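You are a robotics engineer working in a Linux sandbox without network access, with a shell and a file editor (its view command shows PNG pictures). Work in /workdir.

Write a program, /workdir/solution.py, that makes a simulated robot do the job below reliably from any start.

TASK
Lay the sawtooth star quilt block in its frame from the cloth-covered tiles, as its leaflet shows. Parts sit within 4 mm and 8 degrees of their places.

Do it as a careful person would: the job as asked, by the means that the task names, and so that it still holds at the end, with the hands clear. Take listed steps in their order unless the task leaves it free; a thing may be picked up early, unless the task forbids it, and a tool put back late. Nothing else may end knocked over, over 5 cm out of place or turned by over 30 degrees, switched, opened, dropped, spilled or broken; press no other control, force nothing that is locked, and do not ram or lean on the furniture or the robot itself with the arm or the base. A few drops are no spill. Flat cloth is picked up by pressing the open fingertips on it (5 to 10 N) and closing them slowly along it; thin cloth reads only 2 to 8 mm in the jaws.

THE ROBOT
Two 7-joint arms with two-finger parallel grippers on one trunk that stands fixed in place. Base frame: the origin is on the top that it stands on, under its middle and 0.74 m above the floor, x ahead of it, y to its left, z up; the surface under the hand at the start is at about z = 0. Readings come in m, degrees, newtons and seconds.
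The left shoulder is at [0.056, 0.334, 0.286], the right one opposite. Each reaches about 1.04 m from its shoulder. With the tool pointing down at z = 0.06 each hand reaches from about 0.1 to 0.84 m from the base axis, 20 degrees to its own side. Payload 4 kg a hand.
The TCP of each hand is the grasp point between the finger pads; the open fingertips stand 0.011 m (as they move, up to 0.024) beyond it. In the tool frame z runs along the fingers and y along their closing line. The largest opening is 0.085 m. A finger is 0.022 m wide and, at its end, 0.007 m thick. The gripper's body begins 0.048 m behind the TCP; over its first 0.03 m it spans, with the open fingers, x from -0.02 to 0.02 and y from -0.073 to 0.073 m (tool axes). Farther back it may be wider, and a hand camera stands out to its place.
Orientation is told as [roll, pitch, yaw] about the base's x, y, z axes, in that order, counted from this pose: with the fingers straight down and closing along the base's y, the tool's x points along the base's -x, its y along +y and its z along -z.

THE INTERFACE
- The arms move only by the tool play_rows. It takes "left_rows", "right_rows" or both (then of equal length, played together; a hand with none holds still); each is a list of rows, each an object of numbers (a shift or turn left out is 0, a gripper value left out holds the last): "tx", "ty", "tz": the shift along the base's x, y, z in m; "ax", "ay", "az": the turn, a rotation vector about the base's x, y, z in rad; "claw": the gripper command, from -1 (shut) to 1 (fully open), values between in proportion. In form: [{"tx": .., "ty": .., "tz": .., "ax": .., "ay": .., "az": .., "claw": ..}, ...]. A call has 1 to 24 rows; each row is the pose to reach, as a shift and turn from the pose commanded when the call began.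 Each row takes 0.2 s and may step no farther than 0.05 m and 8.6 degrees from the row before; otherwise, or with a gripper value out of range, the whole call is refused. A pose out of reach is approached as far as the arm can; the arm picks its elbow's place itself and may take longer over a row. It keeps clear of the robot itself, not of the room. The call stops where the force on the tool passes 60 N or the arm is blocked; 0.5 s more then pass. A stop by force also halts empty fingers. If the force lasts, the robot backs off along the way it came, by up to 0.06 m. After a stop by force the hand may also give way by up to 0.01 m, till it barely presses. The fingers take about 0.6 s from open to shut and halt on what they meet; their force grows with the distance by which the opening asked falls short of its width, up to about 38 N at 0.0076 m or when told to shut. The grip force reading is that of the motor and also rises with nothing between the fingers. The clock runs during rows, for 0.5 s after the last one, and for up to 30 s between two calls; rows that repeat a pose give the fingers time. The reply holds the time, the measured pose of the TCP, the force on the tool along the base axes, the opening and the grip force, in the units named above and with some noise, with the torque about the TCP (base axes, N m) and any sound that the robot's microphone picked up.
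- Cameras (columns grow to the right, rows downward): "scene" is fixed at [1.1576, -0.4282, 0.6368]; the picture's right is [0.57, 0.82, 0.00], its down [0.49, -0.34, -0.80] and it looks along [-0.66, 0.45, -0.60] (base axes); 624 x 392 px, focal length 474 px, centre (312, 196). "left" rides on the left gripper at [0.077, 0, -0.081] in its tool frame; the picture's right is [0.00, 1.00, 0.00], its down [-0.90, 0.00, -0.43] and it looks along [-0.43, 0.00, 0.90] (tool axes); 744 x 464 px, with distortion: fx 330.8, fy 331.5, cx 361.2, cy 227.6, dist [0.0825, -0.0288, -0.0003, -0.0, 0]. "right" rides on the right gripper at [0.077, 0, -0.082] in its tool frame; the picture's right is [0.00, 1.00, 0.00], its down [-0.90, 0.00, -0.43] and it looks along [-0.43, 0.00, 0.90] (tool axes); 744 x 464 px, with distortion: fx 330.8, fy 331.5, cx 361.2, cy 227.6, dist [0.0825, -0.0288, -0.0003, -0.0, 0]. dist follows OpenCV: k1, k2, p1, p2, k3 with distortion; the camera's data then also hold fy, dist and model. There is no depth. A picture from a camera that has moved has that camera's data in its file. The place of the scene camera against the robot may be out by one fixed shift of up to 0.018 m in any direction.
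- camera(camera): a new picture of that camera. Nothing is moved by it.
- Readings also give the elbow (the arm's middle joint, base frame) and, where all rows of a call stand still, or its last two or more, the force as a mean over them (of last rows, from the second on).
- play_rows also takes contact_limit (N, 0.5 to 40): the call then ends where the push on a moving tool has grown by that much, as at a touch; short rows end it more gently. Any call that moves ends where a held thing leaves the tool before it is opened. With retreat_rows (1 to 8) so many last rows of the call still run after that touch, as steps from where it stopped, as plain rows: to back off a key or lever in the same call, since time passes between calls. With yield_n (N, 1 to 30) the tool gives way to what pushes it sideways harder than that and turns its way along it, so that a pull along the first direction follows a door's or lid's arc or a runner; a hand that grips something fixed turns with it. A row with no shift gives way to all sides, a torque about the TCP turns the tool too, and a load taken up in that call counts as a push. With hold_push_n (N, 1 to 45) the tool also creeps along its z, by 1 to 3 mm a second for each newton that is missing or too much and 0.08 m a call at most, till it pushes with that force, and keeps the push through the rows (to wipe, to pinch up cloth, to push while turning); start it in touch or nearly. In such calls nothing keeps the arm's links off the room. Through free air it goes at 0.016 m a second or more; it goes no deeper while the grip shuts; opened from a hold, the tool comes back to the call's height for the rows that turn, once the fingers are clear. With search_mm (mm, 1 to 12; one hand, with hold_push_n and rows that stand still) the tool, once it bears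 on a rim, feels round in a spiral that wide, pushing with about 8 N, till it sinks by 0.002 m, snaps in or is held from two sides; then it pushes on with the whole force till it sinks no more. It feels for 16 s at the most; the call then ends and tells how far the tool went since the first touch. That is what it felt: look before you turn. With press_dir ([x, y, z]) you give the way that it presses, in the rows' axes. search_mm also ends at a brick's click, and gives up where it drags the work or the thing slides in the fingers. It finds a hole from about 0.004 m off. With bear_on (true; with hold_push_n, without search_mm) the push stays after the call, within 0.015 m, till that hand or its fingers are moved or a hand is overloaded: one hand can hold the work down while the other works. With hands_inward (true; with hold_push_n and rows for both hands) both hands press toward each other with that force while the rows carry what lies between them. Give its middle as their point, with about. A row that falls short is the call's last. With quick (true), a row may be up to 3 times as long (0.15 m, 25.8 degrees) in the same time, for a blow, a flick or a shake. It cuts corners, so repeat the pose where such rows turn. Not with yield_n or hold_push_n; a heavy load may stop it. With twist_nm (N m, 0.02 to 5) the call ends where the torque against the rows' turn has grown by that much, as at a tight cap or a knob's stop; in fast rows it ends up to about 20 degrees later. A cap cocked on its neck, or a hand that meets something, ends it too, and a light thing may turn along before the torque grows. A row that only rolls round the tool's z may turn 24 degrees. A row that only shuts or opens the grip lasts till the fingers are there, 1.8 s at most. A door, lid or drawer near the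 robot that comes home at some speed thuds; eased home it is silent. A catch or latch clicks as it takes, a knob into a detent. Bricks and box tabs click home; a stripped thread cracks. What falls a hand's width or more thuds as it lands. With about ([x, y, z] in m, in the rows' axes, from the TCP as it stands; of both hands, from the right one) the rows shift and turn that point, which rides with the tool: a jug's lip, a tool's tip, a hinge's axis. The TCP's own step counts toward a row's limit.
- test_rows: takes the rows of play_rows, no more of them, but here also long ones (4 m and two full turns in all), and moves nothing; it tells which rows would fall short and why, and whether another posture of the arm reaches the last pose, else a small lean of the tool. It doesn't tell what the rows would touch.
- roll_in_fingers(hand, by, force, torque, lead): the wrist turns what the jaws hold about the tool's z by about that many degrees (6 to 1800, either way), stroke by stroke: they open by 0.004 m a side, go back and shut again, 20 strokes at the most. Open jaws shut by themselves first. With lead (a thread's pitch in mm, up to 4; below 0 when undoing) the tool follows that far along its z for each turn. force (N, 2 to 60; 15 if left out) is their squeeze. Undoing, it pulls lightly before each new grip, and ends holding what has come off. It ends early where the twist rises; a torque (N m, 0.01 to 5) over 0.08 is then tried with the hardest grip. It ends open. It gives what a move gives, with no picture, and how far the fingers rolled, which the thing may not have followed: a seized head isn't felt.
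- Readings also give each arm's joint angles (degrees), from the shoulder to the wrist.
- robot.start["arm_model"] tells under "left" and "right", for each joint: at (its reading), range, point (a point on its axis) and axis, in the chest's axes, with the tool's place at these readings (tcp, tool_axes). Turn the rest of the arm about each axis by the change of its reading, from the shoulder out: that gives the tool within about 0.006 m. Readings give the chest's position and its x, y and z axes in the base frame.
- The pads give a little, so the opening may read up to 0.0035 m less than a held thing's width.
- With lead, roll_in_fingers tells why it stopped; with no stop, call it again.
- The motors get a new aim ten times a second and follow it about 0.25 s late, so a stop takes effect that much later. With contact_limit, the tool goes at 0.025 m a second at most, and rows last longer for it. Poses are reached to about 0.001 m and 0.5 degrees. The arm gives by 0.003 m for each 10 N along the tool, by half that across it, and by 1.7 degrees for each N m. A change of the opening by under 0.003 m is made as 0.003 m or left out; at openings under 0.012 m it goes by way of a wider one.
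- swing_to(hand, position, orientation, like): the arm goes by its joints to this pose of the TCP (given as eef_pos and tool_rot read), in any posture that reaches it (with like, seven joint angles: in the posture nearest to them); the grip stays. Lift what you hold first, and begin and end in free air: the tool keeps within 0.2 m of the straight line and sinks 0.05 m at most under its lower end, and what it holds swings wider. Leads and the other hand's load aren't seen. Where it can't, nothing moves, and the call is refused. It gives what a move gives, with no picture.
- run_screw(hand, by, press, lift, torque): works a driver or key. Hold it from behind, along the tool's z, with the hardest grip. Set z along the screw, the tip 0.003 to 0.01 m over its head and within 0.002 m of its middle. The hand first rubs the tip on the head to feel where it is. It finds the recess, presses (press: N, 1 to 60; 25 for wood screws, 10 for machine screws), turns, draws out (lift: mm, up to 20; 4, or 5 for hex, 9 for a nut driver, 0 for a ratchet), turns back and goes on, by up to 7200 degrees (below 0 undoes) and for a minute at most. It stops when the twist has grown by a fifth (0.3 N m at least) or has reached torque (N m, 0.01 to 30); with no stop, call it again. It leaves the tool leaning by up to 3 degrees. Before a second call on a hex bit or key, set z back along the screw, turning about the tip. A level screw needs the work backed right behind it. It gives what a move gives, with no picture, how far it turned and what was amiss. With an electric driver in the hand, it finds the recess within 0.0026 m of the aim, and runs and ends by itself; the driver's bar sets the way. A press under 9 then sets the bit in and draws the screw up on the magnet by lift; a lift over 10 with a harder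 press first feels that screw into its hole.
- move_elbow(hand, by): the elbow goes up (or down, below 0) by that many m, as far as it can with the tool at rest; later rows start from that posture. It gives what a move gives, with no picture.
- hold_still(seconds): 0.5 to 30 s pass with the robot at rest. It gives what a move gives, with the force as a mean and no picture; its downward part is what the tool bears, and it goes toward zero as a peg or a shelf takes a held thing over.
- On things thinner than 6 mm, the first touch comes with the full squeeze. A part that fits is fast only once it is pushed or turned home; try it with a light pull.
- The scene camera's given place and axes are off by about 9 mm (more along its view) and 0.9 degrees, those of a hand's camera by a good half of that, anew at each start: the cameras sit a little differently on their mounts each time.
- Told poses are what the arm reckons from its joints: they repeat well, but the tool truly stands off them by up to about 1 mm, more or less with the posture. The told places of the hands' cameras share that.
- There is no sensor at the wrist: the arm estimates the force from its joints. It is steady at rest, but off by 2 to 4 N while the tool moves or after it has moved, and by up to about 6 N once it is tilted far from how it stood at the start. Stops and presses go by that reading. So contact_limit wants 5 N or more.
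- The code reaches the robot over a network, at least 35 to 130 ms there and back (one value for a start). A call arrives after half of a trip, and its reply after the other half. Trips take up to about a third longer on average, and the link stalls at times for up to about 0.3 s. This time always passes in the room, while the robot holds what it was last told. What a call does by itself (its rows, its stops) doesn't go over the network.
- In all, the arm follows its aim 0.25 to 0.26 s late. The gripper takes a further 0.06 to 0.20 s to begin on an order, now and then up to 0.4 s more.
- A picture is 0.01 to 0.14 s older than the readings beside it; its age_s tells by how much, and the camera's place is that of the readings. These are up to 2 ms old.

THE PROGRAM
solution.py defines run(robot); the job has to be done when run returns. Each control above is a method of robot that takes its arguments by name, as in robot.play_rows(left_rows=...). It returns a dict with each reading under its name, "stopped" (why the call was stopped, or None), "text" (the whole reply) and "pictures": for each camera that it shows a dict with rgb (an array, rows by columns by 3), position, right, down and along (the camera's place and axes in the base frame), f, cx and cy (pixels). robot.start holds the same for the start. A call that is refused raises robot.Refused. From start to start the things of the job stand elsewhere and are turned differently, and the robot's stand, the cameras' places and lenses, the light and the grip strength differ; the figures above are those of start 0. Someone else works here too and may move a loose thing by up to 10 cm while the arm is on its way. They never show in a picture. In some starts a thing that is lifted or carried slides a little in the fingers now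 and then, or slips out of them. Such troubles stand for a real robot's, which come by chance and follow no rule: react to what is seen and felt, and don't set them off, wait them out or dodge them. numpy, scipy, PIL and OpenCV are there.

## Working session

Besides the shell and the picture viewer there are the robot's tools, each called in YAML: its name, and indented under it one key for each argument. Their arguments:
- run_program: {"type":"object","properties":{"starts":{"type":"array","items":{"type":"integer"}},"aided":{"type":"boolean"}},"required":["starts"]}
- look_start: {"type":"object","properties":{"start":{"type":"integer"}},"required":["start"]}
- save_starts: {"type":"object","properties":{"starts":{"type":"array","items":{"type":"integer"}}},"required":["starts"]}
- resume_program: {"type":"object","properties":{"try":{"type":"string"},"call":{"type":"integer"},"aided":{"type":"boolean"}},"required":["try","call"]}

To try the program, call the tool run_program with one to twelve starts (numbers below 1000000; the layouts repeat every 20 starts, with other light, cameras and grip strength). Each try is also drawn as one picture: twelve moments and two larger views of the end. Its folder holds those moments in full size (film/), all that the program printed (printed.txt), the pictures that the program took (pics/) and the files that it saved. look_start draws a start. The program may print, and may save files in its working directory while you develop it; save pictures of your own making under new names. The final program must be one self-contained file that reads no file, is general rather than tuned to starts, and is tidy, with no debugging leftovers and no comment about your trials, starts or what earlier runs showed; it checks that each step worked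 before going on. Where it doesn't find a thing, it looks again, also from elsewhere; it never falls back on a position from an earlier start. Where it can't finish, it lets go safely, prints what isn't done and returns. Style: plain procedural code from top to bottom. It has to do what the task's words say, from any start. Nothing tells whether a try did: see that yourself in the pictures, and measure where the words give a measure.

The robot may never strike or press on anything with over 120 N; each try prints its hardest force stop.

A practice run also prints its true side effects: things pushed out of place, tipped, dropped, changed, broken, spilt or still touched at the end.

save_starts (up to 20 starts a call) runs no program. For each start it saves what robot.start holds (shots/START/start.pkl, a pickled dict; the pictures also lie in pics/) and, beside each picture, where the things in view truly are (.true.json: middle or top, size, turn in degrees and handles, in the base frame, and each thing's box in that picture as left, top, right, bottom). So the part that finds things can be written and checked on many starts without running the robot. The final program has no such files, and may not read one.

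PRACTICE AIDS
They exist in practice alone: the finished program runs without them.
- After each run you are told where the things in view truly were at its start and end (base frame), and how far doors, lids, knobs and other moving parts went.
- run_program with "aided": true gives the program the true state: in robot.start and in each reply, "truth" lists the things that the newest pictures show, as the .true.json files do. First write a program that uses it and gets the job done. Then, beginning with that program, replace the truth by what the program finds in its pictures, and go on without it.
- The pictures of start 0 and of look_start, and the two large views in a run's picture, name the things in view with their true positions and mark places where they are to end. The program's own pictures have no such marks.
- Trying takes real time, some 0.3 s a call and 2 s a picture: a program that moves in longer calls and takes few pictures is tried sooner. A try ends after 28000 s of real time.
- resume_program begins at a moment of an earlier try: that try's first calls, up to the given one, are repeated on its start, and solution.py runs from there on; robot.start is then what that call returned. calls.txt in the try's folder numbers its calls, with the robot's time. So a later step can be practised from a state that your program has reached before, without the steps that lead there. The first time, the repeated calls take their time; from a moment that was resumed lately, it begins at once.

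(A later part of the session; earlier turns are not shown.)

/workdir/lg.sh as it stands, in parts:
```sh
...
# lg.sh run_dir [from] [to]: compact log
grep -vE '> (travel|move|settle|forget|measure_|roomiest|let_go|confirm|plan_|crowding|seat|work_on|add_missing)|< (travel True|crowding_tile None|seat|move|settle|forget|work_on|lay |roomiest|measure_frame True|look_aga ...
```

```bash
cd /workdir && for s in 8 7 6; do echo == $s; grep -E "(<|>) take_hold.* red" runs/008_start$s/log.txt | sed -e 's/  */ /g' -e 's/held p.*//' -e 's/tool(.*//' | cut -c1-120 | paste - - | sed -e 's/\[[^]]*\] < take_hold//' | cut -c1-170; done
```

```text
== 8
[ 249.0 n 183 pic 45] > take_hold red(386.4,162.0,8.2 yaw-0.1 tilt0.0 q0.83) 	 True red(387.2,161.7,8.0 yaw-0.4 tilt0.0 q0.87) 
[ 267.9 n 197 pic 48] > take_hold red(590.8,9.1,16.2 yaw-0.3 tilt4.8 q0.80) 	 True red(590.5,10.0,20.0 yaw-0.5 tilt2.8 q0.82) 
[ 285.6 n 211 pic 51] > take_hold red(418.8,-182.3,0.2 yaw-85.7 tilt0.0 q0.93) 	 True red(419.9,-181.9,1.8 yaw-85.5 tilt1.5 q0.99) 
[ 305.6 n 225 pic 54] > take_hold red(514.5,-16.0,16.0 yaw-89.9 tilt6.6 q0.70) 	 True red(511.5,-15.6,15.0 yaw-91.3 tilt0.0 q0.81) 
[ 323.6 n 239 pic 57] > take_hold red(322.5,32.9,8.1 yaw14.0 tilt0.0 q0.93) 	 True red(322.4,32.6,8.0 yaw13.9 tilt0.0 q0.99) 
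[ 342.1 n 253 pic 60] > take_hold red(194.5,61.0,8.2 yaw-96.2 tilt0.0 q0.92) 	 True red(195.8,60.7,10.6 yaw-96.1 tilt0.5 q0.85) 
[ 363.4 n 267 pic 63] > take_hold red(489.4,59.9,16.2 yaw179.3 tilt5.9 q0.80) 	 True red(490.2,62.5,15.0 yaw-179.9 tilt0.0 q0.99) 
[ 385.2 n 282 pic 66] > take_hold red(257.8,-111.5,7.5 yaw-81.7 tilt14.4 q0.92) 	 True red(258.2,-110.3,8.5 yaw-81.9 tilt15.2 q0.91) 
[ 409.7 n 304 pic 71] > take_hold red(590.5,8.8,15.3 yaw0.3 tilt4.0 q0.83) 	 True red(590.0,9.5,19.5 yaw-0.3 tilt0.7 q0.93) 
[ 429.9 n 318 pic 74] > take_hold red(587.7,10.7,14.4 yaw-1.3 tilt4.6 q0.74) 	 True red(587.8,12.5,15.1 yaw-1.8 tilt12.0 q0.56) 
[ 447.5 n 332 pic 77] > take_hold red(488.6,-182.3,0.0 yaw-99.6 tilt0.0 q0.95) 	 True red(489.3,-181.2,0.0 yaw-99.2 tilt0.0 q0.94) 
[ 466.7 n 346 pic 80] > take_hold red(172.2,-99.4,8.2 yaw-145.5 tilt0.0 q0.88) 	 True red(172.7,-99.7,8.0 yaw-145.8 tilt0.0 q0.99) 
[ 487.4 n 360 pic 83] > take_hold red(151.1,-39.3,8.1 yaw-40.2 tilt0.0 q0.94) 	 True red(150.9,-39.6,8.0 yaw-40.2 tilt0.0 q0.95) 
[ 512.2 n 375 pic 86] > take_hold red(119.0,61.9,8.1 yaw-12.8 tilt0.0 q0.94) 	 True red(119.0,61.2,8.0 yaw-13.1 tilt0.0 q0.99) 
[ 537.1 n 390 pic 89] > take_hold red(489.2,6.8,16.4 yaw87.1 tilt5.0 q0.74) 	 True red(488.6,9.0,20.1 yaw90.7 tilt1.7 q0.84) 
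[ 580.4 n 429 pic 98] > take_hold red(491.3,-182.1,0.0 yaw119.6 tilt0.0 q1.00) 	 True red(491.8,-182.5,0.0 yaw119.8 tilt0.0 q0.92) 
[ 601.1 n 443 pic101] > take_hold red(489.2,8.9,15.8 yaw91.0 tilt5.1 q0.85) 	 True red(488.7,9.1,18.4 yaw90.5 tilt3.1 q0.84) 
[ 618.2 n 457 pic104] > take_hold red(489.5,9.7,15.5 yaw91.6 tilt7.4 q0.75) 	 True red(489.5,10.6,17.1 yaw91.8 tilt7.2 q0.75) 
== 7
[ 255.8 n 176 pic 42] > take_hold red(458.6,160.7,8.3 yaw-11.9 tilt0.0 q0.92) 	 True red(459.2,159.8,8.0 yaw-12.3 tilt0.0 q0.99) 
[ 282.8 n 199 pic 48] > take_hold red(369.4,99.6,8.3 yaw-74.4 tilt0.0 q0.97) 	 True red(369.6,98.9,8.0 yaw-74.4 tilt0.0 q0.94) 
[ 301.7 n 213 pic 51] > take_hold red(322.7,-38.8,9.1 yaw3.8 tilt0.2 q0.94) 	 True red(322.3,-39.2,8.0 yaw4.2 tilt0.0 q0.98) 
[ 321.5 n 227 pic 54] > take_hold red(591.2,9.3,16.9 yaw0.5 tilt0.4 q0.97) 	 True red(591.3,9.9,18.4 yaw0.4 tilt0.5 q0.92) 
[ 339.2 n 241 pic 57] > take_hold red(352.2,-126.1,0.1 yaw-101.7 tilt0.0 q0.87) 	 True red(352.0,-126.2,0.0 yaw-101.4 tilt0.0 q0.98) 
[ 359.7 n 255 pic 60] > take_hold red(218.5,21.4,8.3 yaw160.6 tilt0.0 q0.97) 	 True red(218.6,21.0,8.0 yaw160.8 tilt0.0 q0.93) 
[ 380.3 n 269 pic 63] > take_hold red(238.5,-92.9,8.2 yaw-10.2 tilt0.0 q0.95) 	 True red(238.1,-93.0,8.0 yaw-10.3 tilt0.0 q0.97) 
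[ 402.4 n 283 pic 66] > take_hold red(159.1,168.9,8.2 yaw-169.0 tilt0.0 q0.98) 	 True red(159.5,168.1,8.0 yaw-168.9 tilt0.0 q0.84) 
[ 423.2 n 297 pic 69] > take_hold red(131.0,-94.9,8.1 yaw-6.0 tilt0.0 q0.91) 	 True red(131.3,-94.9,8.0 yaw-5.8 tilt0.0 q0.90) 
== 6
[ 219.8 n 160 pic 39] > take_hold red(392.6,32.4,8.2 yaw21.0 tilt0.0 q0.94) 	 True red(392.1,32.9,8.0 yaw21.3 tilt0.0 q0.95) 
[ 239.2 n 174 pic 42] > take_hold red(451.6,-98.8,8.2 yaw-162.3 tilt0.0 q0.91) 	 True red(451.2,-98.4,8.0 yaw-163.7 tilt0.0 q0.65) 
[ 257.8 n 188 pic 45] > take_hold red(323.5,32.8,8.0 yaw14.1 tilt0.0 q0.92) 	 True red(323.5,32.4,8.0 yaw13.6 tilt0.0 q0.99) 
[ 277.2 n 202 pic 48] > take_hold red(363.6,-103.4,8.0 yaw8.6 tilt0.0 q0.96) 	 True red(364.9,-103.7,10.4 yaw7.5 tilt0.5 q0.85) 
[ 342.2 n 255 pic 60] > take_hold red(487.1,-181.3,0.0 yaw60.0 tilt0.0 q0.90) 	 True red(487.8,-181.3,0.0 yaw59.6 tilt0.0 q0.98) 
[ 360.8 n 269 pic 63] > take_hold red(567.0,85.2,16.3 yaw90.1 tilt1.5 q0.87) 	 True red(566.5,86.2,19.9 yaw89.9 tilt1.4 q0.74) 
[ 386.8 n 293 pic 68] > take_hold red(254.5,32.9,8.0 yaw7.1 tilt0.0 q0.97) 	 True red(255.0,32.8,8.0 yaw6.6 tilt0.0 q0.92) 
[ 407.3 n 307 pic 71] > take_hold red(283.4,-155.5,0.0 yaw112.4 tilt0.0 q0.96) 	 True red(282.7,-155.5,-0.0 yaw112.2 tilt0.0 q0.93) 
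[ 427.6 n 321 pic 74] > take_hold red(136.3,19.1,8.0 yaw-155.9 tilt0.0 q0.94) 	 True red(136.5,18.7,8.0 yaw-156.1 tilt0.0 q0.97) 
[ 448.2 n 335 pic 77] > take_hold red(131.5,-51.0,8.0 yaw-121.5 tilt0.0 q0.93) 	 True red(131.8,-51.4,8.0 yaw-121.1 tilt0.0 q0.95) 
[ 496.7 n 374 pic 86] > take_hold red(569.9,81.7,16.3 yaw90.7 tilt2.0 q0.91) 	 True red(570.0,80.9,15.0 yaw90.7 tilt0.0 q0.66) 
[ 515.3 n 388 pic 89] > take_hold red(490.9,-178.4,0.0 yaw-120.2 tilt0.0 q0.95) 	 True red(491.2,-178.3,0.0 yaw-119.3 tilt0.0 q0.96) 
[ 629.0 n 467 pic112] > take_hold red(592.3,8.2,15.5 yaw0.2 tilt4.8 q0.76) 	 True red(592.0,6.6,18.5 yaw3.8 tilt3.4 q0.66) 
```

```bash
cd /workdir; wc -l src/*.py; cat src/p1_model.py
```

```text
  176 src/p1_model.py
  559 src/p2_vision.py
  222 src/p3_motion.py
  622 src/p4_task.py
 1579 total
"""Lays the sawtooth star quilt block in its frame, with the right arm and its hand camera.

Lengths are in metres and angles in degrees. A body (the frame, a tile, the leaflet) has a kind,
a position p and a rotation R; a tile's origin lies in its bottom face, on the axis of its knob.
"""
from itertools import product
from types import SimpleNamespace

import cv2
import numpy as np
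from scipy.linalg import block_diag
from scipy.spatial import ConvexHull
from scipy.spatial.transform import Rotation

MM = 0.001
EX, EY, UP = np.eye(3)


# ---------------------------------------------------------------- geometry

def unit(v):
    return v / (np.linalg.norm(v, axis=-1, keepdims=True) + 1e-12)


def turn(axis, degrees):
    return Rotation.from_rotvec(np.multiply(axis, degrees), degrees=True).as_matrix()


def rotvec(R):
    return Rotation.from_matrix(R).as_rotvec(degrees=True)


def angle(R):
    return np.degrees(np.arccos(np.clip((np.trace(R) - 1) / 2, -1, 1)))


def tilt(R):
    return np.degrees(np.arccos(np.clip(R[2, 2], -1, 1)))


def levelled(R):
    """The nearest rotation whose z axis points up."""
    return turn(unit(np.cross(R[:, 2], UP)), tilt(R)) @ R


def gap(a, b):
    """The distance between two points, seen from above."""
    return np.hypot(a[0] - b[0], a[1] - b[1])


def make_body(kind, p, R):
    return SimpleNamespace(kind=kind, p=np.array(p, float), R=np.array(R, float))


def placed(body, points):
    return points @ body.R.T + body.p


def compose(outer, inner):
    """The body inner, given in the axes of outer, in the axes that outer is given in."""
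    return make_body(inner.kind, placed(outer, inner.p), outer.R @ inner.R)


def relative(outer, body):
    return make_body(body.kind, (body.p - outer.p) @ outer.R, outer.R.T @ body.R)


def shifted(body, shift):
    return make_body(body.kind, body.p + shift, body.R)


def corners_of(body):
    return placed(body, CORNERS[body.kind])


def prism(outline, low, high):
    return np.array([[x, y, z] for z in (low, high) for x, y in outline])


def circle(radius, count=16):
    a = np.arange(count) * 2 * np.pi / count
    return radius * np.c_[np.cos(a), np.sin(a)]


def rim_points(outline, z, spacing):
    """Points along the sides of a level polygon, and the direction of the side at each."""
    points, directions = [], []
    for a, b in zip(outline, np.roll(outline, -1, axis=0)):
        count = int(np.ceil(np.linalg.norm(b - a) / spacing))
        points += [np.r_[a + (b - a) * (i + 0.5) / count, z] for i in range(count)]
        directions += [np.r_[unit(b - a), 0]] * count
    return np.array(points), np.array(directions)


# ---------------------------------------------------------------- the things of the job

PLATE, KNOB_TOP, KNOB_RADIUS, CHAMFER = 8 * MM, 26 * MM, 6.45 * MM, 2 * MM
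FRAME_OUTER, FRAME_INNER, FRAME_FLOOR, FRAME_RIM = 92.4 * MM, 76.7 * MM, 7 * MM, 15 * MM
BOARD_HALF, BOARD_TOP = np.array([0.43, 0.14]), 8 * MM
CARD_HALF, CARD_LENGTH, CARD_LEAN, CARD_FOOT, CARD_DEPTH = 0.21, 0.297, 60, 6 * MM, 0.19

SQUARE = np.array([[-1, -1], [1, -1], [1, 1], [-1, 1]], float)
OUTLINE = {
    "blue": SQUARE * 18.6 * MM,
    "cream": (np.array([[-37, 0], [37, 0], [0, 37]]) - [0, 15.3]) * MM,
    "red": (np.array([[0, 0], [36.6, 0], [0, 36.6]]) - 10.7) * MM,
    "yellow": SQUARE * 37.6 * MM,
}
COUNT = {"blue": 4, "cream": 4, "red": 8, "yellow": 1}
PERIOD = {"blue": 90, "cream": 360, "red": 360, "yellow": 90, "frame": 90}

KNOB = np.r_[prism(circle(KNOB_RADIUS), PLATE, KNOB_TOP - CHAMFER),
             prism(circle(KNOB_RADIUS - CHAMFER), KNOB_TOP - CHAMFER, KNOB_TOP)[16:]]
WALL = prism([(FRAME_INNER, -FRAME_OUTER), (FRAME_OUTER, -FRAME_OUTER),
              (FRAME_OUTER, FRAME_OUTER), (FRAME_INNER, FRAME_OUTER)], 0, FRAME_RIM)
CARD = make_body("card", CARD_FOOT * UP, turn(EX, CARD_LEAN))
CARD_OUTLINE = (SQUARE + [0, 1]) * [CARD_HALF, CARD_LENGTH / 2]

# Each kind is a set of convex solids, given by their corners.
SOLIDS = {kind: [prism(outline, 0, PLATE), KNOB] for kind, outline in OUTLINE.items()}
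SOLIDS["frame"] = [WALL @ turn(UP, a).T for a in (0, 90, 180, 270)]
SOLIDS["frame"].append(prism(SQUARE * FRAME_OUTER, 0, FRAME_FLOOR))
SOLIDS["leaflet"] = [np.r_[placed(CARD, np.c_[CARD_OUTLINE, np.zeros(4)]),
                           np.c_[(SQUARE + [0, 1]) * [CARD_HALF, CARD_DEPTH / 2], np.zeros(4)]]]
SOLIDS["board"] = [prism(SQUARE * BOARD_HALF, 0, BOARD_TOP)]
SOLIDS["post"] = [prism(circle(0.06), 0, 0.12), prism(circle(0.045), 0.12, 0.5)]
CORNERS = {kind: np.vstack(solids) for kind, solids in SOLIDS.items()}
PLANES = {kind: [np.unique(ConvexHull(s).equations.round(6), axis=0) for s in solids]
          for kind, solids in SOLIDS.items()}

# The sharp edges of each kind, as points and directions.
EDGES = {kind: np.hstack([rim_points(outline, z, 2.5 * MM) for z in (0, PLATE)])
         for kind, outline in OUTLINE.items()}
EDGES["frame"] = np.hstack([rim_points(SQUARE * half, z, 4 * MM) for half, z in (
    (FRAME_OUTER, 0), (FRAME_OUTER, FRAME_RIM), (FRAME_INNER, FRAME_RIM))])
EDGES["leaflet"] = np.array(rim_points(CARD_OUTLINE, 0, 4 * MM)) @ CARD.R.T + [[CARD.p], [0 * UP]]


def finger_reach(width):
    """How far the fingertips stand beyond the TCP at this opening."""
    return np.sqrt((57.2 * MM) ** 2 - (width / 2 - 5 * MM) ** 2) - 32.6 * MM


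# Points that stand for each kind as an obstacle.
CLOUD = {kind: np.vstack([EDGES[kind][0], SOLIDS[kind][0]] +
                         [rim_points(outline * scale, z, 4 * MM)[0] for z in (0, PLATE) for scale in (0.5, 0.75)])
         for kind, outline in OUTLINE.items()}
KNOB_CLOUD = np.vstack([prism(circle(KNOB_RADIUS), z * MM, (z + 3) * MM) for z in (11, 18)] + [KNOB])
CLOUD = {kind: np.r_[cloud, KNOB_CLOUD] for kind, cloud in CLOUD.items()}
CLOUD["frame"], CLOUD["leaflet"] = EDGES["frame"][0], EDGES["leaflet"][0]
CLOUD["board"] = rim_points(SQUARE * BOARD_HALF, BOARD_TOP, 5 * MM)[0]
CLOUD["post"] = np.vstack([prism(circle(0.06 if z < 0.12 else 0.045, 24), z, z + 0.01) for z in np.arange(0, 0.5, 0.02)])


def block_slots():
    """The places of the tiles in the frame's axes, in the leaflet's order.

    A slot's snug pose lies a little toward the frame's walls, which leaves room for later tiles.
    """
    cell = 38 * MM
    inradius = cell * (1 - np.sqrt(0.5))
    quarter = [("blue", -1.5 * cell, -1.5 * cell, 0, (-0.9, -0.9)),
               ("cream", 0, -2 * cell + np.sqrt(2) * inradius, 0, (0, -1.0)),
               ("red", inradius - cell, -inradius - cell, -90, (-0.7, -1.4)),
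               ("red", cell - inradius, -inradius - cell, 180, (0.7, -1.4))]
    slots = []
    for kind, x, y, yaw, nudge in quarter + [("yellow", 0, 0, 0, (0, 0))]:
        for side in (0,) if kind == "yellow" else (0, 90, 180, 270):
            slot = make_body(kind, turn(UP, side) @ [x, y, FRAME_FLOOR], turn(UP, side + yaw))
            slot.snug = shifted(slot, turn(UP, side) @ [*nudge, 0] * MM)
            slot.nudges, slot.misses = 0, 0
            slots.append(slot)
    return slots


SLOTS = block_slots()
```

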